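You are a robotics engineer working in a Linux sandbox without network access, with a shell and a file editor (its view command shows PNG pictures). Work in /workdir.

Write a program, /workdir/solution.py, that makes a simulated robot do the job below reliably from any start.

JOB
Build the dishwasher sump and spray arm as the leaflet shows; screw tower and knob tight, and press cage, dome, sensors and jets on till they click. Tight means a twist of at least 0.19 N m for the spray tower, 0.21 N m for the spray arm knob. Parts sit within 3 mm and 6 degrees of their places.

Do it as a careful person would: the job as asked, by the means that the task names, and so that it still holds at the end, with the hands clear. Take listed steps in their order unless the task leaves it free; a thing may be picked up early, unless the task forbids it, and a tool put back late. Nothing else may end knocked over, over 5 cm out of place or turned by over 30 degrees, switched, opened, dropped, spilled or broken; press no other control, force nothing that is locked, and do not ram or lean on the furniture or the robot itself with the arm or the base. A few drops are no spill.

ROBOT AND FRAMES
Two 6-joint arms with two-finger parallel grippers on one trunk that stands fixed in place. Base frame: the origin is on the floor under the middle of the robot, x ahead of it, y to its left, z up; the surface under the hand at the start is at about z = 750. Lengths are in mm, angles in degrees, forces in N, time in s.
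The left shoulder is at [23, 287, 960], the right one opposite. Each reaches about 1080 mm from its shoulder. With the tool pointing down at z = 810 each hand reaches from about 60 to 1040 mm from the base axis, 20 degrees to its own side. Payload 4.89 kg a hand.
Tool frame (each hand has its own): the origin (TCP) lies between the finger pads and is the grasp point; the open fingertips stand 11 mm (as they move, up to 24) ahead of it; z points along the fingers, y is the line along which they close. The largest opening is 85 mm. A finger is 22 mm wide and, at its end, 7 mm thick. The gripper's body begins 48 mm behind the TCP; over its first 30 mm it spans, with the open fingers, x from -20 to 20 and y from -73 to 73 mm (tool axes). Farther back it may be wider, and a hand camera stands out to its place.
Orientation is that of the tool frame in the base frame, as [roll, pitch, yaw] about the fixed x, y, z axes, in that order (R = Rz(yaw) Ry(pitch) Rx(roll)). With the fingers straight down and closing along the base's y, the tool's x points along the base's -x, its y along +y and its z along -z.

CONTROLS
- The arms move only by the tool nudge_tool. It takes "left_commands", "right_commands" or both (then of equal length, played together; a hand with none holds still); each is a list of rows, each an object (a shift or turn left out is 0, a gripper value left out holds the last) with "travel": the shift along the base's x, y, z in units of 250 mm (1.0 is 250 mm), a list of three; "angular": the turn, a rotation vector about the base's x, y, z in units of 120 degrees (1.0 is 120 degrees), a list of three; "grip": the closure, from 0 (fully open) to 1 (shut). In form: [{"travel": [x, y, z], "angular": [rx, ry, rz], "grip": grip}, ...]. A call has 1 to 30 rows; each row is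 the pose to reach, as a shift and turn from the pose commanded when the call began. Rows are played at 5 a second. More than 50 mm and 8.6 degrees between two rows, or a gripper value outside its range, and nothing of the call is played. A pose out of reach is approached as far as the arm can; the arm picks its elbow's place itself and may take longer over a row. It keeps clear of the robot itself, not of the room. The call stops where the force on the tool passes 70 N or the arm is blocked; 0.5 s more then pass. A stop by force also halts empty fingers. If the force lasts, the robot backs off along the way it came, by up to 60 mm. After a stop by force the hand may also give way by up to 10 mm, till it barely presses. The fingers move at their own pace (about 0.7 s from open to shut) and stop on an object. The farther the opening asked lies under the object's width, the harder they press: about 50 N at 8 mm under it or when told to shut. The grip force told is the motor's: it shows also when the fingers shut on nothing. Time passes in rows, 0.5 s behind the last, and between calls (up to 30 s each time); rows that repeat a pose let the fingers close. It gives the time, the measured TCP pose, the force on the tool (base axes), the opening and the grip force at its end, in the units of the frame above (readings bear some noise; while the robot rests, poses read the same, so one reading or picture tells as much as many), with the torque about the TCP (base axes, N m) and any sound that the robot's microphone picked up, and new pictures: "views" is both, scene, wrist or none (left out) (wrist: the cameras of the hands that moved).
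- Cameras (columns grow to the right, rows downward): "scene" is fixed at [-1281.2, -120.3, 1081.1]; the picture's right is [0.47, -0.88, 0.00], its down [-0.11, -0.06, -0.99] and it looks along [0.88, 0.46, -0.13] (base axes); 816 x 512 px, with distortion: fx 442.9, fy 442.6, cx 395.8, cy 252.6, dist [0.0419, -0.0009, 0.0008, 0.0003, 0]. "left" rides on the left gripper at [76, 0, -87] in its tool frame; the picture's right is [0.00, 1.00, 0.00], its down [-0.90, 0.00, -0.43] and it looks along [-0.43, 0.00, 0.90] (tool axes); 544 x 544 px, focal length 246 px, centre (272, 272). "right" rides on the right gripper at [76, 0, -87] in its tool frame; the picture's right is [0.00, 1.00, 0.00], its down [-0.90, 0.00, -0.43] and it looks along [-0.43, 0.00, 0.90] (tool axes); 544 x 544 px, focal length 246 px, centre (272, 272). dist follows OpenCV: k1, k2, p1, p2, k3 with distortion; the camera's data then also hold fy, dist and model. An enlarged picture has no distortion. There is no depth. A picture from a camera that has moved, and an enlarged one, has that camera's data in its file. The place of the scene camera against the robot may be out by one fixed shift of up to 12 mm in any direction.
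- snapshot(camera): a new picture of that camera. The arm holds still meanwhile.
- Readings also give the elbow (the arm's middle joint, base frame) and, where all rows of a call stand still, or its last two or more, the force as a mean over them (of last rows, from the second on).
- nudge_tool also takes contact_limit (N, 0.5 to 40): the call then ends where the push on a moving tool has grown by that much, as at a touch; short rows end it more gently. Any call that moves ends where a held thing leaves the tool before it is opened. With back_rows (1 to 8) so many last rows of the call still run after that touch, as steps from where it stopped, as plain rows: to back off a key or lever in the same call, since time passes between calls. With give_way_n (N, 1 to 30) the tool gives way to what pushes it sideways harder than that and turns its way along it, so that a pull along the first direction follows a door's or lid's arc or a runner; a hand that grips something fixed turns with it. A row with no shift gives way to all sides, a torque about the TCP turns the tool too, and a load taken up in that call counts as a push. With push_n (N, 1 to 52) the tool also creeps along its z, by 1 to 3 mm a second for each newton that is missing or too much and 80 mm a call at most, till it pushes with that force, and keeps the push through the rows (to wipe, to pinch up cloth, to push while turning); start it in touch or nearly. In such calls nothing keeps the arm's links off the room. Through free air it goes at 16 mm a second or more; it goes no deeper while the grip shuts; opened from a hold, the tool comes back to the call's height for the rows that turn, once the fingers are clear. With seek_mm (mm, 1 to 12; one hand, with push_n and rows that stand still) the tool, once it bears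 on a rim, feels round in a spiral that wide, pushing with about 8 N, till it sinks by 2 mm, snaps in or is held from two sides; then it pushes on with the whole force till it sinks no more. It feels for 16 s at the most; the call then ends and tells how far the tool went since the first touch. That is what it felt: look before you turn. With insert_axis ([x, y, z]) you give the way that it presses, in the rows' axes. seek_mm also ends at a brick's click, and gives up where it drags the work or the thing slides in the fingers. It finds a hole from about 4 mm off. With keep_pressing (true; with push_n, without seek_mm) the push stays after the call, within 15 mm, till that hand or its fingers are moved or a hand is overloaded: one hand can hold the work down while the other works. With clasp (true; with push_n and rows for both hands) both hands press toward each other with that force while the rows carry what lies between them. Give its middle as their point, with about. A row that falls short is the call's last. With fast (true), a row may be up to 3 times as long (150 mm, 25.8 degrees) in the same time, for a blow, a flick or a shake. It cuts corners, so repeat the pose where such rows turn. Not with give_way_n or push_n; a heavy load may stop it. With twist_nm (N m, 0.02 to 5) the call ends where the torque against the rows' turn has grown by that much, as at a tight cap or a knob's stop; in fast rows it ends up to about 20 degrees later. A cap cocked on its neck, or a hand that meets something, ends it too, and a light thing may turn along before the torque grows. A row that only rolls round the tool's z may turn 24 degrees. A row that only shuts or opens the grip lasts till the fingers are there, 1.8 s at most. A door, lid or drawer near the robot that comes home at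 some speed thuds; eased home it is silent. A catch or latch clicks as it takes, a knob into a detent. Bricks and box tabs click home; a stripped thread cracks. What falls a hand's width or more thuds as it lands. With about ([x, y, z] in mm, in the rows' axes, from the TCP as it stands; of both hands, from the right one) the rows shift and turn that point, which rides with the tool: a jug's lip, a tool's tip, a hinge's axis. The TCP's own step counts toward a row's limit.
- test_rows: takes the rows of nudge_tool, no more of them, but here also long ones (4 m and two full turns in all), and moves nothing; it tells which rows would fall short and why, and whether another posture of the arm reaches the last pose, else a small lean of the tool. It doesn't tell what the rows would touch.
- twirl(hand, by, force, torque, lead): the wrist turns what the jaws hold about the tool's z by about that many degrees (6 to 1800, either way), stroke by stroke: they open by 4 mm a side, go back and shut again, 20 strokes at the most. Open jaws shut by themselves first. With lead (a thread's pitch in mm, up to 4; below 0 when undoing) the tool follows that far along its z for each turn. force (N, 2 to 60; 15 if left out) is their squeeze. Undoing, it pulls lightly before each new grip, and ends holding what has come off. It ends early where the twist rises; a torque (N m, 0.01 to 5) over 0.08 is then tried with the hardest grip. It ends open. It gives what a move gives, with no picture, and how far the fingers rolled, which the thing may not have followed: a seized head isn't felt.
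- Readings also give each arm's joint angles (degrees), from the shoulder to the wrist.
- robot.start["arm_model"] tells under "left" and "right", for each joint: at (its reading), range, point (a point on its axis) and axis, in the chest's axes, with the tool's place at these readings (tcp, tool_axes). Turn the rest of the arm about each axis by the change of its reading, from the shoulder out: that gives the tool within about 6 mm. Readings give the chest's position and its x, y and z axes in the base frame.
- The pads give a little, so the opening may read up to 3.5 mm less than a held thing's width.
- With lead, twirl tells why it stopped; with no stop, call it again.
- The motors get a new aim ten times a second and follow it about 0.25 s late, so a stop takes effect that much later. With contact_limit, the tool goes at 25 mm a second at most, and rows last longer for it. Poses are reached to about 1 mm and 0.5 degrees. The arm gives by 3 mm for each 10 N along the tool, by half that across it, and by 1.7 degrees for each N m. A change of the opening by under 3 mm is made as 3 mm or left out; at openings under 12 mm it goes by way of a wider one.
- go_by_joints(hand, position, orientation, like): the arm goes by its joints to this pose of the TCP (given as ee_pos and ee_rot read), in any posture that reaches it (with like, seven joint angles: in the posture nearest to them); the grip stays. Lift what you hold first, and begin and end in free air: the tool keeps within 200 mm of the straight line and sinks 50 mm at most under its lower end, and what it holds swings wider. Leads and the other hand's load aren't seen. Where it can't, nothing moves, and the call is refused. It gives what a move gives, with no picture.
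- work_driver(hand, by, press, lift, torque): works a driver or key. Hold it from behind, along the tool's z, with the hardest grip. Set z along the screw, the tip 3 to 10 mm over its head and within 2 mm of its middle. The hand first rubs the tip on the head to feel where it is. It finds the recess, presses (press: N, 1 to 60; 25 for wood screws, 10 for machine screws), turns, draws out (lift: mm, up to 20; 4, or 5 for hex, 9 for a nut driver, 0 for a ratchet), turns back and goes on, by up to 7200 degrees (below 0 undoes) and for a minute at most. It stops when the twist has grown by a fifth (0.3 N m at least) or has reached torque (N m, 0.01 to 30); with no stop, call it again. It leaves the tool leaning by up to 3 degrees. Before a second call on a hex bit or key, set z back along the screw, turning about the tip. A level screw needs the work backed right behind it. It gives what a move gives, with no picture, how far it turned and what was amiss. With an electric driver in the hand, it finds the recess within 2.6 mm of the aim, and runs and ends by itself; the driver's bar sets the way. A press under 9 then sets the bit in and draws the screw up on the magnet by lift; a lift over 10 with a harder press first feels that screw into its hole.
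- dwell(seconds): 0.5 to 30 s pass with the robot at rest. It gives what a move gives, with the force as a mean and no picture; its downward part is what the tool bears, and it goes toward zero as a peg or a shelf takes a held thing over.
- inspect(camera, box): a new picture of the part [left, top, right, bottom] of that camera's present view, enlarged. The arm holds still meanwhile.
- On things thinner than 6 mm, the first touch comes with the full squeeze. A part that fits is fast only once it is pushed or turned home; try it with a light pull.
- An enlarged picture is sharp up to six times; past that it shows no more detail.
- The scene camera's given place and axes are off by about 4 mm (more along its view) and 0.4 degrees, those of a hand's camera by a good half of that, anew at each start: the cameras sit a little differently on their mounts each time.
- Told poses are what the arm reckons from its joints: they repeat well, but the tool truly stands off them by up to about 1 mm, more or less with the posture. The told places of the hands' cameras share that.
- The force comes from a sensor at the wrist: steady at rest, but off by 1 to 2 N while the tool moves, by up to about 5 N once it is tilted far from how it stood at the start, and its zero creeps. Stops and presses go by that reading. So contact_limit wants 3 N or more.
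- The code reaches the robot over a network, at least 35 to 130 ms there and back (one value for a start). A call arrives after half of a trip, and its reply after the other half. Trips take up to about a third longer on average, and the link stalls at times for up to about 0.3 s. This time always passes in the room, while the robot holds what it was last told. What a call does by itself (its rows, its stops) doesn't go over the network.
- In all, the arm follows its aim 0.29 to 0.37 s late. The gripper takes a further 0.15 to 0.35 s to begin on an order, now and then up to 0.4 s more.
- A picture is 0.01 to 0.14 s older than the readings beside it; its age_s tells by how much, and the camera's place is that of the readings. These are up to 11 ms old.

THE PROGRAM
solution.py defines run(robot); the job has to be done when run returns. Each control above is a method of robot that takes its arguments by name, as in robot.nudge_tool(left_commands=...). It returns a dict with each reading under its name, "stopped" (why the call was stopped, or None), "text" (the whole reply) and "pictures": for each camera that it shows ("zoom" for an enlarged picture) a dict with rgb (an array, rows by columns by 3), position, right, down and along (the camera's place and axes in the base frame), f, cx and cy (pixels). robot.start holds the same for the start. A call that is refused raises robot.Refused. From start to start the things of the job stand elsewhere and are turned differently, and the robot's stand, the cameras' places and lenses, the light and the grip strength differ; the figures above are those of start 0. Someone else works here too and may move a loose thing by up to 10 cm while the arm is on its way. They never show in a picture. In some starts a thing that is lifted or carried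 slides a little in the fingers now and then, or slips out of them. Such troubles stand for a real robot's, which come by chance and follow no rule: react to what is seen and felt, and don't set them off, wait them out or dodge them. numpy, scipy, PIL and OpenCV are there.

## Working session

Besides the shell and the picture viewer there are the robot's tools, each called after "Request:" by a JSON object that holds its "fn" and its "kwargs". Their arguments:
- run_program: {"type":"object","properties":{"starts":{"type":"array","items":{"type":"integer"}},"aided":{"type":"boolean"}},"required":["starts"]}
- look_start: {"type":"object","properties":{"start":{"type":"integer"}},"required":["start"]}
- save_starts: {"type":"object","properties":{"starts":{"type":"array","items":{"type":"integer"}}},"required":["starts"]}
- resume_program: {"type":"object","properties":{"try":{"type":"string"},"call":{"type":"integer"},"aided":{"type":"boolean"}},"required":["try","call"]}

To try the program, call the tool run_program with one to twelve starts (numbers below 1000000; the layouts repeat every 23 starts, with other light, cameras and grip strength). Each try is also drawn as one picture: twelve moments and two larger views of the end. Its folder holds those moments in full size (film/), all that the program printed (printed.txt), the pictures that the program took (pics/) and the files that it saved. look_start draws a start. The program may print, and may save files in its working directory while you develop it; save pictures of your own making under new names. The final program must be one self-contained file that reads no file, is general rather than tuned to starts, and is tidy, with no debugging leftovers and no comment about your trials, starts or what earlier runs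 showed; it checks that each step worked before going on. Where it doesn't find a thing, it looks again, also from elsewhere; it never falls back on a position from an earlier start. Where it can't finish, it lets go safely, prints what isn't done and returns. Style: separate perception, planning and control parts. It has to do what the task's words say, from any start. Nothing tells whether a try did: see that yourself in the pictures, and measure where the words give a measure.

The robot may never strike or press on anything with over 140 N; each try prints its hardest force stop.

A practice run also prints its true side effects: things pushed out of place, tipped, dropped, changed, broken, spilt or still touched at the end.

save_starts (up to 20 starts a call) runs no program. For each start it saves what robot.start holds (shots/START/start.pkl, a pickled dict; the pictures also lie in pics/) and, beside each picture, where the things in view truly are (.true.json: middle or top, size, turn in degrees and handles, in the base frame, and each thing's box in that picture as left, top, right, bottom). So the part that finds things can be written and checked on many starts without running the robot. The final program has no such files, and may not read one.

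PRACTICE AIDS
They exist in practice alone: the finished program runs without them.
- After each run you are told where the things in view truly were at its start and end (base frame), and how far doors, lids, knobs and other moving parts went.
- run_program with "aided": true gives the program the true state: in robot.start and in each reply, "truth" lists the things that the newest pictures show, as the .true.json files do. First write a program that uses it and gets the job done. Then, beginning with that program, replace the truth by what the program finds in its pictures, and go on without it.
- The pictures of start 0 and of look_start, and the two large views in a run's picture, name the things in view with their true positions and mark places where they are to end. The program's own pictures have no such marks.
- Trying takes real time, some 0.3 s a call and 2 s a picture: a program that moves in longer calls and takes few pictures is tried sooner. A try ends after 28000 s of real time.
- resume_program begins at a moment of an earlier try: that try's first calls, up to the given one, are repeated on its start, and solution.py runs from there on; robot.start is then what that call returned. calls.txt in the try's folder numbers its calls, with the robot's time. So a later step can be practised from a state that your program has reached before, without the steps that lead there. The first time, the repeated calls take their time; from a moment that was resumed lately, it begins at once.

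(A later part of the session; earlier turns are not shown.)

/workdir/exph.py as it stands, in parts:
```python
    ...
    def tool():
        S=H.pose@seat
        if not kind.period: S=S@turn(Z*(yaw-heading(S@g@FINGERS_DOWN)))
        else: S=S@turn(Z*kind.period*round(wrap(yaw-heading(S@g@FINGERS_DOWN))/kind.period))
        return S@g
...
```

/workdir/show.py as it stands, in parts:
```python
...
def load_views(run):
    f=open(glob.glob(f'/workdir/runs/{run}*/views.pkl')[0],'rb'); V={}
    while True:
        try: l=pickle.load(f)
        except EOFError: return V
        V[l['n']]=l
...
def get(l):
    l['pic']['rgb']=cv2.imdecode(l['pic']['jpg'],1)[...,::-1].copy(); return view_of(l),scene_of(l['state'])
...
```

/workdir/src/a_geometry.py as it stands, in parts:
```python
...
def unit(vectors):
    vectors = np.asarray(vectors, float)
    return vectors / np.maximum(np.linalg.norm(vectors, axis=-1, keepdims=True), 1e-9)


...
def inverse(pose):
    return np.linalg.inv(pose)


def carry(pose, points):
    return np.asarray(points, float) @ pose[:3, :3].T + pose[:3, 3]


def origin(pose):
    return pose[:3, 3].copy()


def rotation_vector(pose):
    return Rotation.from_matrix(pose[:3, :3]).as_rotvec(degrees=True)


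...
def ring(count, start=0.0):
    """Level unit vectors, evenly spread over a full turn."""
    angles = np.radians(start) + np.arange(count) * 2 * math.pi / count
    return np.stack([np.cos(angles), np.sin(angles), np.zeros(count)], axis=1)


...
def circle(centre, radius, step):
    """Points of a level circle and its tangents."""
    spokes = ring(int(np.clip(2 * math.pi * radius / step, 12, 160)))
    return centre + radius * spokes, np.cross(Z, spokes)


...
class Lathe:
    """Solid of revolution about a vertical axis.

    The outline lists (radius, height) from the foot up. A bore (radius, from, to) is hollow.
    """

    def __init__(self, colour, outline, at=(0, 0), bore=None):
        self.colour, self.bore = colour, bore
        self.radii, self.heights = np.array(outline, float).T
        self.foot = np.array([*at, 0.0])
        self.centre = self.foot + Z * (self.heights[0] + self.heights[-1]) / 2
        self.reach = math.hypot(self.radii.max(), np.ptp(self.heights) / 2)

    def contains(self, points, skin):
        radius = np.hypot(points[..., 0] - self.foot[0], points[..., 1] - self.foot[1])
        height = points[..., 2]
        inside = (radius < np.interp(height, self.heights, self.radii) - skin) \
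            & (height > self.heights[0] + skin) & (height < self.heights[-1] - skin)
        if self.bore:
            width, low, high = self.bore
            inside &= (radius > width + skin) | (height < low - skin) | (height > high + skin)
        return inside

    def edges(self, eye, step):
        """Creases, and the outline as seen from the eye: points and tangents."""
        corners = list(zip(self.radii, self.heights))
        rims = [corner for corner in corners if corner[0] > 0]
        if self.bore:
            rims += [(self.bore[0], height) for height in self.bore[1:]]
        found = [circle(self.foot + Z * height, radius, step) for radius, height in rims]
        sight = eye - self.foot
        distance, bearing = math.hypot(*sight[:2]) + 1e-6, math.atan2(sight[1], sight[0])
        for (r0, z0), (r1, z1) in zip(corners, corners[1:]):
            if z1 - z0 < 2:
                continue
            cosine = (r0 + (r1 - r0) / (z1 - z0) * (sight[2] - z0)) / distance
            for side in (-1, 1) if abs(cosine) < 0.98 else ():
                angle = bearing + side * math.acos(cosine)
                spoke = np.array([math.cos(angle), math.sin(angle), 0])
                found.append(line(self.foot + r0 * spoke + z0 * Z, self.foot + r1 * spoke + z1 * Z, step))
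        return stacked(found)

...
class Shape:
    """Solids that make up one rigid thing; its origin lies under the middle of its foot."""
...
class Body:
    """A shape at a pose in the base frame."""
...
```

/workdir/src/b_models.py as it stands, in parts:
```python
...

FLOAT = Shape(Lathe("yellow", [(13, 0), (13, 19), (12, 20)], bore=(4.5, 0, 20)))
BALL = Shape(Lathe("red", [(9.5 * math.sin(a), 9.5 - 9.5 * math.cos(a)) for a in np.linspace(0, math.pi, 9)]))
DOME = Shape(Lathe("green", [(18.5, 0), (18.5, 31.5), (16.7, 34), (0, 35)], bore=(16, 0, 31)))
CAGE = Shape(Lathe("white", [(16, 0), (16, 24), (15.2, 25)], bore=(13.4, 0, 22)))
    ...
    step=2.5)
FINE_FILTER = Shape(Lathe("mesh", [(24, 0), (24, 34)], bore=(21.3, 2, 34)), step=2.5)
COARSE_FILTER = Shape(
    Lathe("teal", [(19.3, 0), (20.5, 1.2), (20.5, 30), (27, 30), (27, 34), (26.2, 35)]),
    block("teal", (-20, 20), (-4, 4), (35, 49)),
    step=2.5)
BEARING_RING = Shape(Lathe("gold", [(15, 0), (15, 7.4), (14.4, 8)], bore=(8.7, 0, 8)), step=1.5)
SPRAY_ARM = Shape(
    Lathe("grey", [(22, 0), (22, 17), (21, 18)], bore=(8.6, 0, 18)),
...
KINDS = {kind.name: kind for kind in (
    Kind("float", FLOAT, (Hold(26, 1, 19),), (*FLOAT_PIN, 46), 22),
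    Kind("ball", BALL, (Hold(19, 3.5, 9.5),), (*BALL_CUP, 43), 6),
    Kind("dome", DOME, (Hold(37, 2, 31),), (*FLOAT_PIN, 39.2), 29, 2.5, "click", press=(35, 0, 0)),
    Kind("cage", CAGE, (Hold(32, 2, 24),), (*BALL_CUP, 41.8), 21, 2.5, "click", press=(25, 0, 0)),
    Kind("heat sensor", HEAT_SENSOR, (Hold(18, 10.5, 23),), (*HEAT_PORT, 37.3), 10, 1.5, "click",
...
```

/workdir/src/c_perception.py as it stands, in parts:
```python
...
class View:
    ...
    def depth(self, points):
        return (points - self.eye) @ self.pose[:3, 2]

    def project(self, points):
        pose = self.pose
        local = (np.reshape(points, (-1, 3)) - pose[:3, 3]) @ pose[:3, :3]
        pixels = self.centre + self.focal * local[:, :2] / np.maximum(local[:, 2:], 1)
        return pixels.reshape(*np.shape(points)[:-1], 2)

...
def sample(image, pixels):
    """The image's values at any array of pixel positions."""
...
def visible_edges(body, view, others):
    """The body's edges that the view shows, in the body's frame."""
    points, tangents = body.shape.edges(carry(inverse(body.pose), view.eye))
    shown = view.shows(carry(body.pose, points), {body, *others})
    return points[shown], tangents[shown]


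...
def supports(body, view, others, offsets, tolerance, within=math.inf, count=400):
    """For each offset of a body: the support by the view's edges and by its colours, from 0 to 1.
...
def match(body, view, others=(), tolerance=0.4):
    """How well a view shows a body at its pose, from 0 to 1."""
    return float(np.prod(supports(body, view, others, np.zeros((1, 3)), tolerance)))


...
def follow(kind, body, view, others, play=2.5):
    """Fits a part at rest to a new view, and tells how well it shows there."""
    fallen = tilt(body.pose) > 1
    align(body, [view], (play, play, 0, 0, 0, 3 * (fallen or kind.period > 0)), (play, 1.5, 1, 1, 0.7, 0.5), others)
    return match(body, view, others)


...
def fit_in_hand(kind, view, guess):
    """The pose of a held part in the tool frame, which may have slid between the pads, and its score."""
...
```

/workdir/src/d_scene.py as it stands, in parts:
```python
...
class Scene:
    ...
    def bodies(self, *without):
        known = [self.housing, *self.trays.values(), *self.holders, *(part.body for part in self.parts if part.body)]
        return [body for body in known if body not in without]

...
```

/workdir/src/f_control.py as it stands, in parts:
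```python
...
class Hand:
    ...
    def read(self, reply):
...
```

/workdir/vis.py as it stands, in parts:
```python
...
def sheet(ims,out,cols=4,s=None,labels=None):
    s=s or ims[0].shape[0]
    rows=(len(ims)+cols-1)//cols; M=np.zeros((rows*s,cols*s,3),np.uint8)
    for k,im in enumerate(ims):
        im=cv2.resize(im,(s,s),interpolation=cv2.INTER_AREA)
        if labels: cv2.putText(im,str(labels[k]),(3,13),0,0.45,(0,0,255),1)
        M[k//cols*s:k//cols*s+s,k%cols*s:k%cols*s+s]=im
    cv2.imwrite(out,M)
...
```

```bash
cd /workdir && head -230 runs/020_start2/printed.txt | cut -c1-190
```

```text
== calibrating the camera call 0 t 0 cpu 2
  [12 p4] calibrated left 0.71 [599.6  57.  750.7] [ 75.5  -4.  -88.7]
== calibrating the camera call 12 t 26.8 cpu 3
  [25 p8] calibrated right 0.72 [599.5  56.9 750.2] [ 76.2   0.3 -84.9]
== looking over the bench call 25 t 56.2 cpu 3
  [27 p9] found spray arm 0.65 [720.8 -75.6 760.9] 0.00
  [33 p11] found cage 0.91 [767.6 312.7 770.9] 0.00
  [33 p11] found float 0.90 [715.9 272.4 768.4] 0.00
  [33 p11] found bearing ring 0.90 [456.1 -94.7 762.4] 0.00
  [33 p11] found knob 0.86 [ 371.5 -190.9  766.4] 0.00
  [33 p11] found dome 0.85 [681.7 226.7 775.9] 0.00
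  [33 p11] found blue jet 0.81 [795.5 273.7 765.9] 0.00
  [33 p11] found orange jet 0.76 [737.2 207.5 765.9] 0.00
  [33 p11] found orange jet 0.76 [824.3 334.2 765.9] 0.00
  [33 p11] found blue jet 0.74 [731.  348.1 757.9] 0.00
  [33 p11] found screen 0.72 [839.8 186.9 765.4] 0.00
  [33 p11] found coarse filter 0.71 [ 422.6 -242.   782.9] 0.00
  [33 p11] found turbidity sensor 0.70 [429.4 -19.9 773.9] 0.00
  [33 p11] found ball 0.69 [902.  283.2 767.7] 0.00
  [33 p11] found diverter disc 0.67 [ 319.2 -135.7  768.9] 0.00
  [33 p11] found fine filter 0.57 [ 479.6 -183.4  775.4] 0.00
  [33 p11] found tower 0.56 [ 538.5 -125.8  797.9] 0.00
  [33 p11] found heat sensor 0.45 [372.8 -76.2 772.9] 0.00
== float call 33 t 78.1 cpu 47
  [35 p12] grip float 0.00 (38 -47.59 0.00 [ 0.   0.  25.4])
  [39 p13] home in 0.85 [0.1 0.2 0. ] -0.00
  [46 p14] home in 0.76 [-0.1  0.1  0. ] -0.00
  [47 p14] gripped 25.50 26 [0.5 0.1 0.1]
  [48 p15] in hand 0.71 0.35 [-1.   0.   0.7] [ 0.  -0.6 -0. ]
  [51 p16] housing 0.71 [0.1 0.1 0. ] -137.65
  [53 p17] in hand 0.78 0.02 [-1.1  0.   0.8] [ 0.  -0.7 -0. ]
  [53 p17] housing 0.68 [ 0.  -0.1  0. ] -137.73
  [59 p17] inserted 1.10 0 [ 0.1 -0.5  0.4]
  [62 p18] housing 0.69 [ 0.5 -0.2  0. ] -137.76
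  [62 p18] seated 0.86 [ 0.2 -0.1  0. ] 0.00
== ball call 62 t 147.3 cpu 48
  [64 p19] grip ball 10.18 (31 27.41 15.00 [ 7.   0.  29.3])
  [69 p20] home in 0.58 [-0.2 -0.4  0. ] -0.00
  [76 p21] home in 0.54 [0.  0.1 0. ] -0.00
  [77 p21] gripped 18.70 19 [-0.  -0.2  0.1]
  [78 p22] in hand 0.52 2.46 [-9.5  0.1 11.6] [ -0.  -23.3   0. ]
  [82 p23] housing 0.69 [-0.7  0.5  0. ] -137.70
  [84 p24] in hand 0.54 0.24 [-0.2  0.1 -0.4] [ 0.  -2.6 -0. ]
  [84 p24] housing 0.67 [ 0.2 -0.4  0. ] -137.81
  [90 p24] inserted -0.93 0 [ 0.4 -0.4  0.2]
  [93 p25] housing 0.62 [0.2 0.  0. ] -137.79
  [93 p25] seated 0.66 [1.5 0.3 0. ] 0.00
== dome call 93 t 191.9 cpu 50
  [95 p26] grip dome 0.20 (49 -47.59 0.00 [ 0.  -0.  25.2])
  [99 p27] home in 0.82 [-0.1  0.5  0. ] -0.00
  [106 p28] home in 0.74 [-0.7  0.   0. ] -0.00
  [107 p28] gripped 36.70 37 [ 0.7 -0.5  0.1]
  [108 p29] in hand 0.82 0.44 [-1.5 -0.   0.7] [-0.1 -1.4  0. ]
  [111 p30] housing 0.70 [-0.4  0.   0. ] -138.02
  [113 p31] in hand 0.83 0.04 [-1.5 -0.   0.8] [-0.2 -1.3  0. ]
  [113 p31] housing 0.64 [0.2 0.  0. ] -137.92
  [115 p31] inserted 6.10 0 [0.7 0.3 0.4]
  [116 p31] >> the left tool went since the first touch: [-1.2, 1.4, -4.0]
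  [116 p31] >> stopped in row 2 (left hand): it sank and bears again, or is held from two sides; the commanded pose is now the measured one
  [116 p31] sought 2.20 [-1.   1.   7.4]
  [121 p32] housing 0.59 [-0.1  0.3  0. ] -137.28
  [121 p32] seated 0.83 [-0.4  0.4  0. ] 0.00
  [126 p32] >> heard: snap
  [126 p32] pressed 25 -0.23 [-4.3  1.7 19.8] 1
== cage call 127 t 251.1 cpu 52
  [129 p33] grip cage 0.04 (44 -47.59 0.00 [-0.   0.  26.1])
  [133 p34] home in 0.82 [ 0.3 -0.1  0. ] -0.00
  [136 p35] home in 0.79 [-0.2  0.1  0. ] -0.00
  [137 p35] gripped 31.90 32 [ 0.8 -0.4 -0. ]
  [138 p36] in hand 0.81 0.08 [ 0.  -0.1  0. ] [ 0.   0.2 -0. ]
  [141 p37] housing 0.69 [-0.2 -0.1  0. ] -137.55
  [143 p38] in hand 0.86 0.11 [ 0.1 -0.   0.2] [0.  0.5 0. ]
  [143 p38] housing 0.66 [ 0.3 -0.5  0. ] -137.56
  [149 p38] inserted 2.50 0.21 [0.9 0.1 0.7]
  [152 p39] housing 0.79 [0.  0.2 0. ] -137.75
  [152 p39] seated 0.84 [-0.2 -0.   0. ] -0.00
  [156 p39] pressed 25 0.77 [-2.9  2.1 20.2] 0
  [157 p39] >> heard: snap
  [157 p39] pressed 40 -0.23 [-8.2  5.6 37.1] 1
== heat sensor call 158 t 299.9 cpu 53
  [166 p42] pinned 0.33 [373.  -76.1 772.2] 1.23
  [166 p42] grip heat sensor 0.02 (30 -47.59 0.00 [ 0.  -0.  35.1])
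  [170 p43] home in 0.39 [ 0.2 -0.1  0. ] -1.05
  [173 p44] home in 0.33 [-0.2  0.1  0. ] -0.68
  [174 p44] gripped 18.00 18 [ 0.1 -0.2  0.9]
  [175 p45] in hand 0.33 0.19 [ 0.9 -0.  -0.8] [-0.   1.4  0.3]
  [178 p46] housing 0.75 [-0.1  0.2  0. ] -137.70
  [180 p47] in hand 0.58 0.24 [-0.3  0.   0.2] [-0.   0.4  0.3]
  [180 p47] housing 0.69 [-0.1  0.1  0. ] -137.39
  [182 p47] inserted 1.41 0 [0.1 0.2 1.4]
  [185 p48] housing 0.72 [-0.3 -0.3  0. ] -137.46
  [185 p48] seated 0.62 [ 0.  -0.1  0. ] 3.35
  [190 p48] >> heard: snap
  [190 p48] pressed 25 -0.05 [-3.  -1.3 20.1] 1
== turbidity sensor call 191 t 358.2 cpu 55
  [193 p49] grip turbidity sensor 0.02 (40 -47.59 0.00 [ 0.   0.  34.6])
  [197 p50] home in -0.00 [0.1 0.2 0. ] -0.06
turbidity sensor: it has moved; looking again
  [200 p51] gone turbidity sensor
  [200 p51] found turbidity sensor 0.69 [474.6 -58.9 773.9] 0.00
  [200 p51] grip turbidity sensor 0.01 (40 -47.59 0.00 [ 0.   0.  34.6])
  [202 p52] home in 0.63 [ 0.  -0.1  0. ] 0.53
  [205 p53] home in 0.56 [-0.1  0.2  0. ] 0.16
  [206 p53] gripped 27.90 28 [0.6 0.2 1. ]
  [207 p54] in hand 0.59 0.16 [-0.8  0.1  1.2] [-0.1 -0.   0.4]
  [210 p55] housing 0.77 [0.2 0.  0. ] -137.65
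  [212 p56] in hand 0.71 0.06 [-0.8  0.   1.3] [-0.   0.2  0.6]
  [212 p56] housing 0.62 [0.4 0.  0. ] -137.75
  [214 p56] inserted 2.10 0 [0.  0.  1.1]
  [217 p57] housing 0.65 [-0.1  0.   0. ] -137.56
  [217 p57] seated 0.72 [0.1 0.2 0. ] -0.98
  [221 p57] pressed 25 0.47 [-3.1 -2.2 21. ] 0
  [222 p57] >> heard: snap
  [222 p57] pressed 40 -0.23 [-7.6 -5.1 37. ] 1
== screen call 223 t 409.2 cpu 59
  [226 p57] >> left hand out of reach, approached as far as the arm can: row 19 (row 19: joint 3 at its end (1 is at the shoulder); short by 24.0 mm and 2.0 degrees)
screen: the arm did not get to its goal; looking again
  [230 p58] grip screen 0.71 (52 44.94 0.00 [ 2.   0.  25.4])
  [234 p59] home in 0.80 [ 0.  -0.4  0. ] -0.01
  [241 p60] home in 0.77 [-0.   0.1  0. ] 0.03
  [242 p60] gripped 40.00 40 [ 0.6 -0.6 -0.3]
  [243 p61] in hand 0.86 0.34 [ 0.  -0.  -0.7] [-0.   0.2  0.1]
  [247 p62] housing 0.62 [-0.  0.  0.] -137.54
  [249 p63] in hand 0.69 0.15 [-0.   0.1 -0.6] [-0.3  0.3 -0.1]
  [249 p63] housing 0.69 [0.  0.1 0. ] -137.51
  [255 p63] inserted 0.70 0 [-0.3  0.6  0.8]
  [258 p64] housing 0.70 [ 0.1 -0.3  0. ] -137.63
  [258 p64] seated 0.54 [-0.2  0.3  0. ] 0.00
== diverter disc call 258 t 467.1 cpu 61
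  [262 p65] grip diverter disc 1.12 (26 -47.59 0.00 [-0.  -0.  33.6])
  [266 p66] home in 0.68 [-0.3 -0.   0. ] -0.58
  [273 p67] home in 0.54 [-0.1  0.1  0. ] -0.32
  [274 p67] gripped 14.10 14 [ 0.4 -0.5  0. ]
  [275 p68] in hand 0.44 0.05 [-0.   0.   0.1] [-0.1  0.2  0. ]
  [279 p69] housing 0.73 [-0.2 -0.1  0. ] -137.64
  [281 p70] in hand 0.57 0.02 [ 0.1  0.  -0.1] [-0.1  0.2 -0. ]
  [281 p70] housing 0.65 [0.2 0.2 0. ] -137.68
  [287 p70] inserted 14.10 0 [-0.4  0.5  0.1]
  [288 p70] >> the right tool went since the first touch: [-0.9, -1.2, 0.1]
  [288 p70] >> stopped in row 2 (right hand): it sank and bears again, or is held from two sides; the commanded pose is now the measured one
  [288 p70] sought 0.70 [-1.  -1.4  6.8]
  [293 p71] housing 0.70 [-0.3 -0.5  0. ] -137.76
  [293 p71] seated 0.76 [0.3 0.  0. ] 0.81
== tower call 293 t 523.1 cpu 64
  [295 p72] grip tower 0.00 (42 -47.59 0.00 [ 0.   0.  49.4])
  [299 p73] home in 0.58 [-0.2  0.4  0. ] -0.00
  [302 p74] home in 0.58 [-0.1  0.   0. ] -0.00
  [303 p74] gripped 29.90 30 [ 0.6 -0.1  0.7]
  [304 p75] in hand 0.66 0.19 [0.1 0.  0.5] [-0.1  0.6 -0. ]
  [308 p76] housing 0.66 [0.1 0.4 0. ] -137.73
  [310 p77] in hand 0.64 0.28 [-0.3  0.2  0.2] [-0.2 -0.  -0. ]
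  [310 p77] housing 0.61 [ 0.1 -0.4  0. ] -137.91
  [316 p77] inserted 7.50 0 [ 0.8 -0.2  0.2]
  [318 p77] stroke 300.40 True 0.04 [ 1.1 -0.6  3.7] -2.00
  [321 p78] housing 0.78 [-0.1 -0.1  0. ] -137.85
  [321 p78] seated 0.52 [-0.7 -0.3  0. ] 0.00
  [336 p78] stroke 600.00 True 0.04 [ 0.5 -0.3  3.8] -1.87
  [347 p78] stroke 900.50 True 0.04 [-0.1  0.4  3.4] -1.54
  [356 p78] stroke 1058.20 False 0.01 [ 0.5 -0.4  0.7] -0.50
  [367 p78] tighten 2 0.16 [-1.4 -1.3  9. ]
  [368 p78] tighten 4 0.19 [-1.5 -1.9  8.6]
  [369 p78] tighten 6 0.21 [-1.3 -1.7  8.8]
  [370 p78] tighten 8 0.23 [-1.4 -1.5  8.6]
  [371 p78] tighten 10 0.27 [-1.2 -2.   8.5]
  [372 p78] tighten 12 0.28 [-0.9 -1.6  6.7]
  [373 p78] tighten 14 0.31 [-0.9 -1.3  6.6]
  [374 p78] tighten 16 0.33 [-0.7 -1.5  6.7]
  [375 p78] tighten 18 0.34 [-0.9 -2.   6.8]
== fine filter call 378 t 692.7 cpu 66
  [381 p79] grip fine filter 1.33 (60 -47.59 0.00 [-0.   0.  39.7])
  [385 p80] home in 0.51 [-0.2 -0.5  0. ] -0.00
  [392 p81] home in 0.33 [-0.3  0.1  0. ] -0.00
  [393 p81] gripped 48.00 48 [ 0.2 -0.4  0.9]
  [394 p82] in hand 0.51 3.20 [-9.8 -0.   6.3] [ -0.1 -11.1   0. ]
  [397 p83] housing 0.73 [-0.1  0.9  0. ] -137.61
  [399 p84] in hand 0.50 1.70 [ 4.6  0.2 -2.3] [-0.   7.3 -0. ]
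  [399 p84] housing 0.70 [ 0.1 -0.5  0. ] -137.97
  [401 p85] in hand 0.57 0.22 [ 0.6  0.2 -0.6] [-0.2  0.3 -0. ]
  [401 p85] housing 0.69 [-0.1 -0.3  0. ] -137.90
  [403 p85] inserted 12.92 0 [ 0.5 -0.6  1.4]
  [404 p85] >> the right tool went since the first touch: [1.2, -2.2, -16.0]
  [404 p85] >> stopped in row 2 (right hand): it sank and bears again, or is held from two sides; the commanded pose is now the measured one
  [404 p85] sought -3.28 [ 1.  -2.4  7.8]
  [409 p86] housing 0.62 [-0.  0.  0.] -138.03
  [409 p86] seated 0.40 [-0.7  0.1  0. ] 0.00
  [413 p86] pressed 25 -0.94 [-2.9 -0.9 20. ] 0
  [414 p86] pressed 40 -0.84 [-6.3 -3.6 37.2] 0
  [415 p86] >> stopped in row 5 (right hand): the held thing left the tool; the commanded pose is now the measured one
== coarse filter call 415 t 757.3 cpu 68
  [417 p87] grip coarse filter 1.18 (20 -134.93 0.00 [-0.   0.  60.9])
  [421 p88] home in 0.63 [0.2 0.2 0. ] 0.12
  [424 p89] home in 0.58 [-0.  -0.1  0. ] -0.31
  [425 p89] gripped 7.90 8 [ 0.5 -0.1  0.5]
  [426 p90] in hand 0.66 0.35 [-0.9 -0.1  0.1] [ 0.1 -1.1  0.1]
  [430 p91] housing 0.74 [-0.1  0.2  0. ] -137.67
  [432 p92] in hand 0.65 0.05 [-0.7 -0.  -0.1] [ 0.1 -1.   0.1]
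  [432 p92] housing 0.61 [0.2 0.1 0. ] -137.72
  [434 p92] inserted -0.10 0 [ 0.  -0.5  3.4]
  [437 p93] housing 0.69 [ 0.2 -0.   0. ] -137.84
  [437 p93] seated 0.62 [0.  0.1 0. ] 0.01
== bearing ring call 437 t 795.9 cpu 70
  [439 p94] grip bearing ring 1.10 (42 -47.59 0.00 [-0.   0.  25.1])
  [443 p95] home in 0.70 [-0.2  0.2  0. ] 0.00
  [446 p96] home in 0.56 [-0.2  0.1  0. ] 0.00
  [447 p96] gripped 29.90 30 [ 0.4 -0.1  0.8]
  [448 p97] in hand 0.62 0.63 [-3.8  0.1  4.9] [-0.  -6.7 -0. ]
  [451 p98] housing 0.72 [-0.2  0.1  0. ] -137.75
  [453 p99] in hand 0.79 0.22 [-2.9  0.1  3.7] [-0.  -3.9  0. ]
  [453 p99] housing 0.00 [-0. -0.  0.] -137.78
  [455 p100] housing 0.73 [0.1 0.1 0. ] -137.79
  [457 p101] in hand 0.79 0.24 [-2.9  0.1  3.7] [-0.  -3.7  0. ]
  [457 p101] housing 0.00 [-0.  -0.2  0. ] -137.77
  [459 p102] housing 0.73 [0.  0.1 0. ] -137.81
  [461 p103] in hand 0.80 0.33 [-2.4  0.1  3.2] [-0.  -2.5  0. ]
  [461 p103] housing 0.00 [-0.2 -0.4  0. ] -137.77
  [463 p104] housing 0.74 [-0.  -0.2  0. ] -137.80
  [465 p105] in hand 0.79 0.33 [-2.5  0.   3.2] [-0.  -2.5  0. ]
  [465 p105] housing 0.00 [-0.1  0.   0. ] -137.78
  [467 p106] housing 0.73 [-0.3 -0.   0. ] -137.80
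bearing ring: it does not stay in line with its place; looking again
  [470 p107] housing 0.69 [0.1 0.2 0. ] -137.73
  [472 p108] in hand 0.80 0.21 [-2.9  0.   3.7] [-0.  -4.1  0. ]
  [472 p108] housing 0.00 [0.3 0.  0. ] -137.78
  [474 p109] housing 0.73 [ 0. -0.  0.] -137.81
  [476 p110] in hand 0.79 0.23 [-2.9  0.   3.7] [-0.  -3.9  0. ]
  [476 p110] housing 0.00 [ 0.  -0.2  0. ] -137.77
  [478 p111] housing 0.73 [0.3 0.1 0. ] -137.80
  [480 p112] in hand 0.80 0.23 [-2.9  0.   3.7] [-0.  -3.8  0. ]
  [480 p112] housing 0.00 [-0.5 -0.1  0. ] -137.72
  [482 p113] housing 0.74 [-0.4 -0.1  0. ] -137.82
```

```bash
cd /workdir && export OMP_NUM_THREADS=1 OPENBLAS_NUM_THREADS=1 && python3 show.py 020 80 81 84 86 97 99 -r
```

```text
(no output)
```

View /workdir/tmp/o.png

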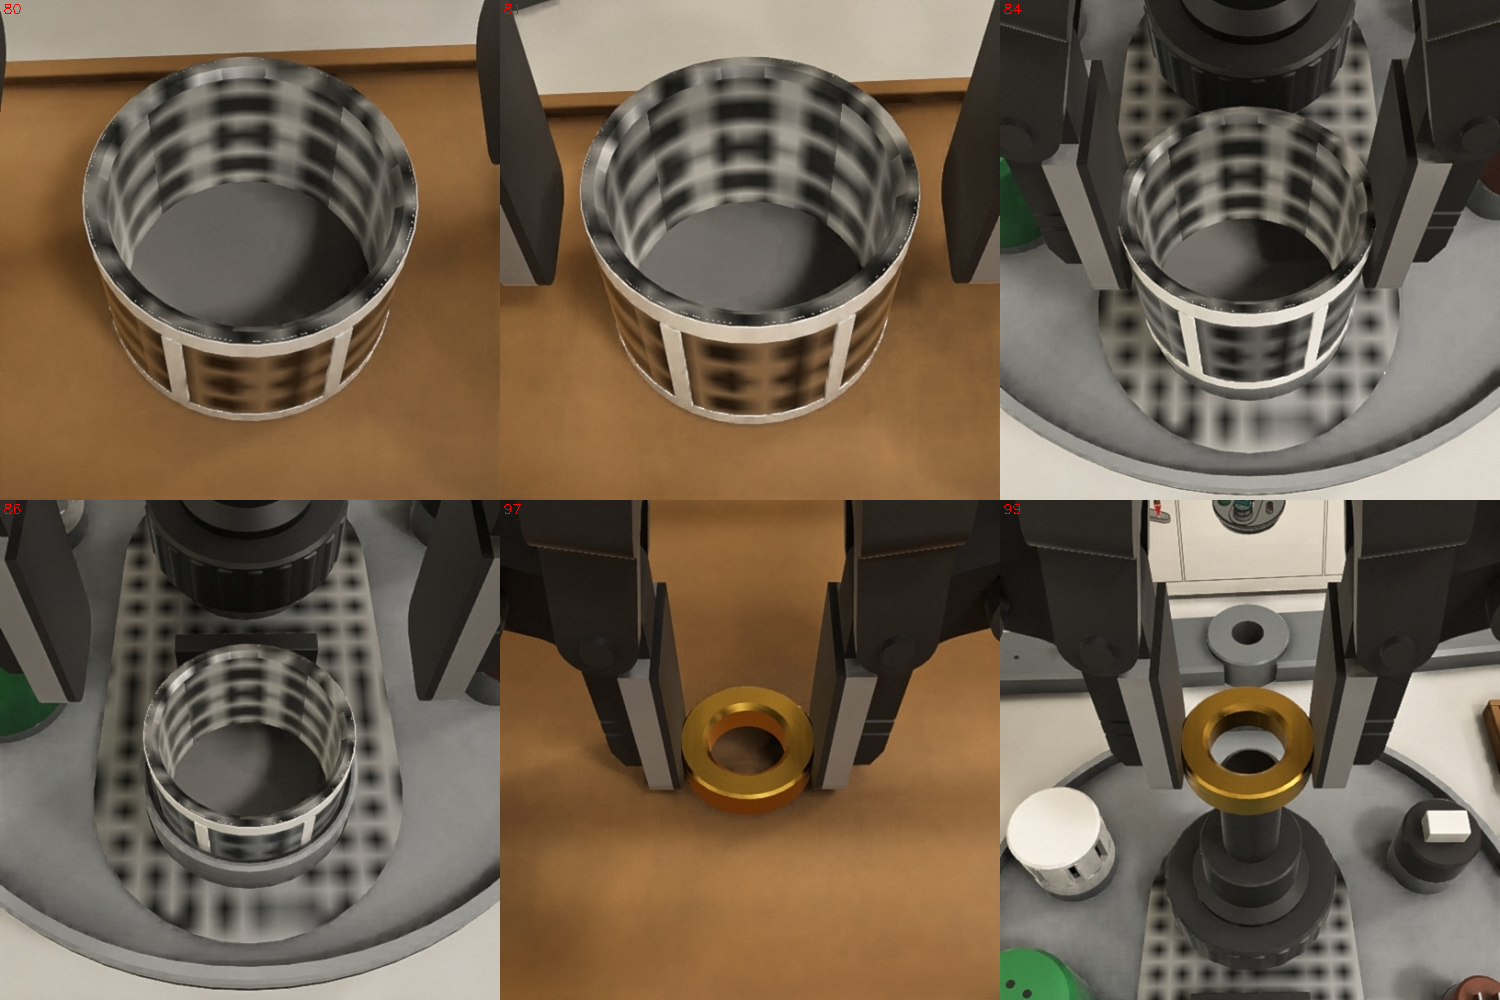

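```bash
cd /workdir && export OMP_NUM_THREADS=1 OPENBLAS_NUM_THREADS=1 && cat > t19.py <<'EOF'
"""crease maps: (r,z) circle support over several views"""
from show import *
V=load_views('020')
def crease(name,ns,rmax,zmax):
    rs=np.arange(0.5,rmax,0.1); zs=np.arange(-1,zmax,0.1); M=np.zeros((len(zs),len(rs)))
    for n in ns:
        v,sc=get(V[n]); b=[p for p in sc.parts if p.kind.name==name][0].body
        sp=ring(72); px=v.depth(b.middle)/v.focal
        for i,z in enumerate(zs):
            P=origin(b.pose)+rs[:,None,None]*sp+z*Z
            q=v.project(P); t=unit(v.project(P+np.cross(Z,sp))-q); nrm=np.stack([-t[...,1],t[...,0]],-1)
            d=np.linalg.norm(sample(v.lab,q+nrm*1.2)-sample(v.lab,q-nrm*1.2),axis=-1)
            M[i]+=np.sqrt(d).mean(1)**2
    im=np.clip(M/np.percentile(M,99.9),0,1)**1.3*255
    im=cv2.applyColorMap(im[::-1].astype(np.uint8),cv2.COLORMAP_INFERNO); s=2 if zmax>22 else 3
    im=cv2.resize(im,None,fx=s,fy=s,interpolation=cv2.INTER_NEAREST)
    for so in b.shape.solids:
        if isinstance(so,Lathe):
            pts=list(zip(so.radii,so.heights))+([(so.bore[0],h) for h in so.bore[1:]] if so.bore else [])
            for r,z in pts: cv2.circle(im,(int((r-.5)*10*s),int((zs[-1]-z)*10*s)),3,(0,255,0),1)
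    from scipy.ndimage import maximum_filter
    pk=np.argwhere((M==maximum_filter(M,9))); pk=sorted(pk,key=lambda p:-M[tuple(p)])[:8]
    print(name,[(round(rs[j],1),round(zs[i],1),round(M[i,j],1)) for i,j in pk])
    return im
L=[crease('fine filter',[80,81,86],27,38),crease('dome',[27,28,32],21,38),crease('float',[13,14,18],15,23),crease('bearing ring',[95,96,94],17,11)]
H=max(i.shape[0] for i in L); cv2.imwrite('tmp/o.png',np.hstack([np.pad(i,((H-i.shape[0],0),(0,4),(0,0))) for i in L]))
EOF
python3 t19.py | sed 's/np.float64//g'
```

```text
fine filter [((23.9), (33.9), (50.8)), ((24.0), (29.3), (30.1)), ((24.2), (6.1), (27.3)), ((23.8), (1.0), (27.2)), ((23.4), (-0.4), (26.7)), ((23.3), (26.7), (26.0)), ((24.4), (24.6), (25.5)), ((24.7), (7.5), (25.4))]
dome [((18.4), (31.0), (34.9)), ((16.9), (33.9), (34.0)), ((18.5), (1.9), (17.2)), ((4.8), (36.0), (16.8)), ((7.0), (35.9), (15.4)), ((5.5), (37.4), (11.1)), ((2.3), (28.7), (11.1)), ((5.5), (33.4), (11.0))]
float [((4.5), (18.8), (93.8)), ((13.1), (19.0), (69.2)), ((0.5), (9.8), (41.7)), ((5.7), (20.2), (39.7)), ((12.1), (20.3), (35.4)), ((13.2), (1.5), (32.9)), ((0.9), (11.7), (28.2)), ((2.5), (14.7), (26.6))]
bearing ring [((14.8), (7.0), (63.4)), ((14.4), (8.0), (62.4)), ((8.5), (6.7), (56.0)), ((9.7), (8.0), (47.0)), ((15.1), (1.0), (45.3)), ((15.0), (0.5), (45.3)), ((8.5), (1.1), (44.9)), ((10.0), (-1.0), (42.4))]
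```

View /workdir/tmp/o.png

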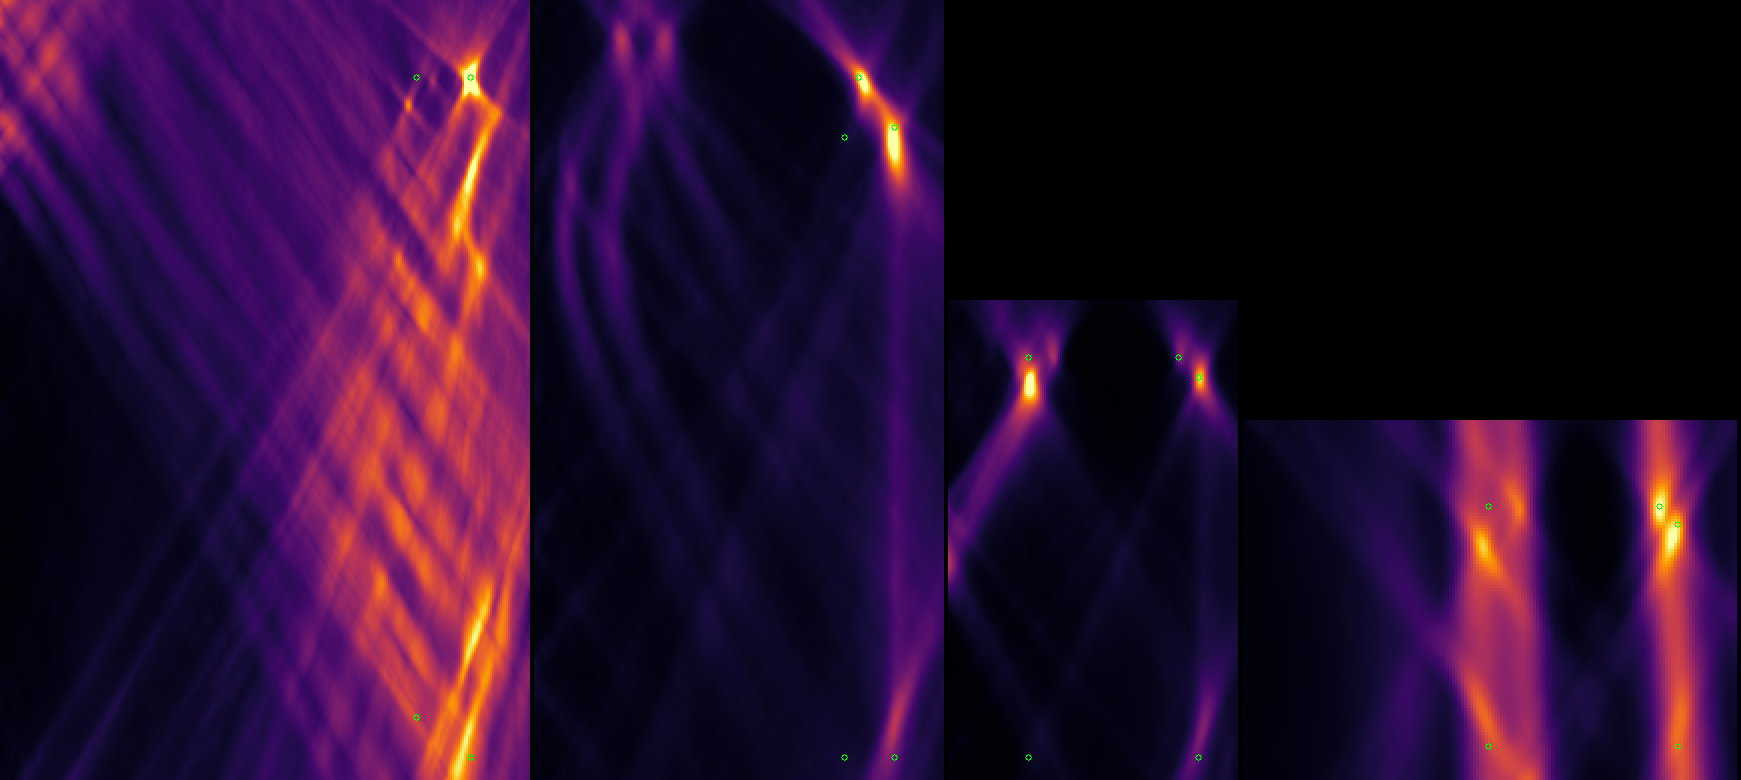

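```bash
cd /workdir && export OMP_NUM_THREADS=1 OPENBLAS_NUM_THREADS=1 && python3 - <<'EOF'
import re
p='src/a_geometry.py'; s=open(p).read()
s=s.replace('''    The outline lists (radius, height) from the foot up. A bore (radius, from, to) is hollow.
    """

    def __init__(self, colour, outline, at=(0, 0), bore=None):
        self.colour, self.bore = colour, bore
''','''    The outline lists (radius, height) from the foot up. A bore (radius, from, to) is hollow,
    and widens at its upper end by the chamfer.
    """

    def __init__(self, colour, outline, at=(0, 0), bore=None, chamfer=0):
        self.colour, self.bore, self.chamfer = colour, bore, chamfer
''')
s=s.replace('''            width, low, high = self.bore
            inside &=''','''            width, low, high = self.bore
            width = width + np.clip(height - high + self.chamfer, 0, self.chamfer)
            inside &=''')
s=s.replace('''            rims += [(self.bore[0], height) for height in self.bore[1:]]
''','''            width, low, high = self.bore
            rims += sorted({(width, low), (width, high - self.chamfer), (width + self.chamfer, high)})
''')
open(p,'w').write(s)
p='src/b_models.py'; s=open(p).read()
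s=s.replace('''FLOAT = Shape(Lathe("yellow", [(13, 0), (13, 19), (12, 20)], bore=(4.5, 0, 20)))''','''FLOAT = Shape(Lathe("yellow", [(12, 0), (13, 1), (13, 19), (12, 20)], bore=(4.5, 0, 20), chamfer=1.2))''')
s=s.replace('''[(18.5, 0), (18.5, 31.5), (16.7, 34), (0, 35)]''','''[(17.5, 0), (18.5, 1.2), (18.5, 31), (16.9, 34), (0, 35)]''')
s=s.replace('''FINE_FILTER = Shape(Lathe("mesh", [(24, 0), (24, 34)], bore=(21.3, 2, 34)), step=2.5)''','''FINE_FILTER = Shape(
    Lathe("grey", [(23, 0), (23, 2)]),
    Lathe("mesh", [(23.7, 2), (23.7, 34)], bore=(21, 2, 34)),
    *(Lathe("white", [(24, low), (24, low + 5)], bore=(23.6, low, low + 5)) for low in (1, 29)),
    step=2.5)''')
s=s.replace('''BEARING_RING = Shape(Lathe("gold", [(15, 0), (15, 7.4), (14.4, 8)], bore=(8.7, 0, 8)), step=1.5)''','''BEARING_RING = Shape(
    Lathe("gold", [(14.3, 0), (15, 0.7), (15, 7.2), (14.3, 8)], bore=(8.5, 1, 8), chamfer=1.2), step=1.5)''')
open(p,'w').write(s)
EOF
cat > t20.py <<'EOF'
from show import *
V=load_views('020')
for name,ns in (('float',(15,17)),('ball',(22,24)),('dome',(29,31)),('cage',(36,38)),('heat sensor',(45,47)),('fine filter',(82,84,85)),('bearing ring',(97,99,101,103))):
    g=None
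    for n in ns:
        l=V[n]; v,sc=get(l); 
        if g is None:
            v0,sc0=get(V[n-1]); b=[p for p in sc0.parts if p.kind.name==name][0].body; 
            s0=follow(KINDS[name],b,v0,sc0.bodies(b)); g=inverse(v.tool)@b.pose; g[1,3]=0
        s,p=fit_in_hand(KINDS[name],v,g); m=KINDS[name].shape.middle
        print(name,n,round(s0,2),round(s,2),round(match(Body(KINDS[name].shape,v.tool@g),v),2),carry(p,m)-carry(g,m),rotation_vector(p@inverse(g)))
EOF
python3 t20.py
```

```text
float 15 0.76 0.74 0.69 [ 0.09 -0.01 -0.33] [0.05 0.07 0.  ]
float 17 0.76 0.77 0.73 [ 0.11  0.02 -0.35] [0.03 0.03 0.  ]
ball 22 0.55 0.53 0.36 [-6.21  0.01 12.02] [  0.   -25.39  -0.  ]
ball 24 0.55 0.45 0.33 [-2.87  0.02  5.73] [  0.01 -25.95  -0.  ]
dome 29 0.77 0.8 0.74 [-0.51 -0.05  0.66] [-0.03 -0.16  0.  ]
dome 31 0.77 0.81 0.74 [-0.53 -0.07  0.68] [-0.04 -0.15  0.  ]
cage 36 0.79 0.8 0.74 [ 0.01 -0.03 -0.01] [ 0.03  0.19 -0.  ]
cage 38 0.79 0.86 0.79 [-0.03  0.05  0.17] [0.06 0.44 0.  ]
heat sensor 45 0.32 0.31 0.21 [ 1.15 -0.35 -1.35] [-0.04  0.96 -0.15]
heat sensor 47 0.32 0.53 0.36 [-0.53 -0.25  0.36] [-0.27 -0.81 -0.3 ]
fine filter 82 0.51 0.51 0.47 [-0.03  0.06 -0.14] [-0.06 -0.38  0.  ]
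fine filter 84 0.51 0.59 0.55 [ 0.01  0.06 -0.24] [-0.08 -0.41  0.  ]
fine filter 85 0.51 0.61 0.56 [ 0.06  0.07 -0.31] [-0.11 -0.4  -0.  ]
bearing ring 97 0.63 0.66 0.62 [-0.17  0.06  0.21] [ 0.01 -0.02  0.  ]
bearing ring 99 0.63 0.75 0.7 [-0.15  0.07  0.21] [0.03 0.16 0.  ]
bearing ring 101 0.63 0.75 0.7 [-0.14  0.07  0.21] [0.03 0.27 0.  ]
bearing ring 103 0.63 0.77 0.71 [-0.09  0.07  0.16] [0.03 0.4  0.  ]
```

```bash
cd /workdir && export OMP_NUM_THREADS=1 OPENBLAS_NUM_THREADS=1 && cat > t21.py <<'EOF'
"""t21.py RUN name n... : crops round a part, raw and overlay"""
from show import *
V=load_views(sys.argv[1]); A=[];B=[]
ns=list(map(int,sys.argv[3:]))
for n in ns:
    v,sc=get(V[n]); c=[p.body for p in sc.parts if p.kind.name==sys.argv[2] and p.body]; b=min(c,key=lambda b:np.linalg.norm(v.project(b.middle)-272))
    c=v.project(b.middle); h=1.35*b.shape.reach*v.focal/v.depth(b.middle); s=370/(2*h)
    M=np.array([[-s,0,185+s*c[0]],[0,-s,185+s*c[1]]]); im=cv2.warpAffine(v.rgb[...,::-1],M,(370,370),flags=cv2.INTER_CUBIC); A.append(im.copy())
    p,t=visible_edges(b,v,sc.bodies(b))
    for u,w in v.project(carry(b.pose,p))@M[:,:2].T+M[:,2]: cv2.circle(im,(int(u*16),int(w*16)),14,(255,0,255),-1,cv2.LINE_AA,4)
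    B.append(im); print(n,np.round(supports(b,v,sc.bodies(b),np.zeros((1,3)),0.4),2).ravel())
sheet(A+B,'tmp/o.png',len(A),370,ns*2)
EOF
python3 t21.py 020 "heat sensor" 40 42 44 47 48
```

```text
40 [0.54 0.74]
42 [0.72 0.46]
44 [0.71 0.45]
47 [0.66 0.67]
48 [0.73 0.83]
```

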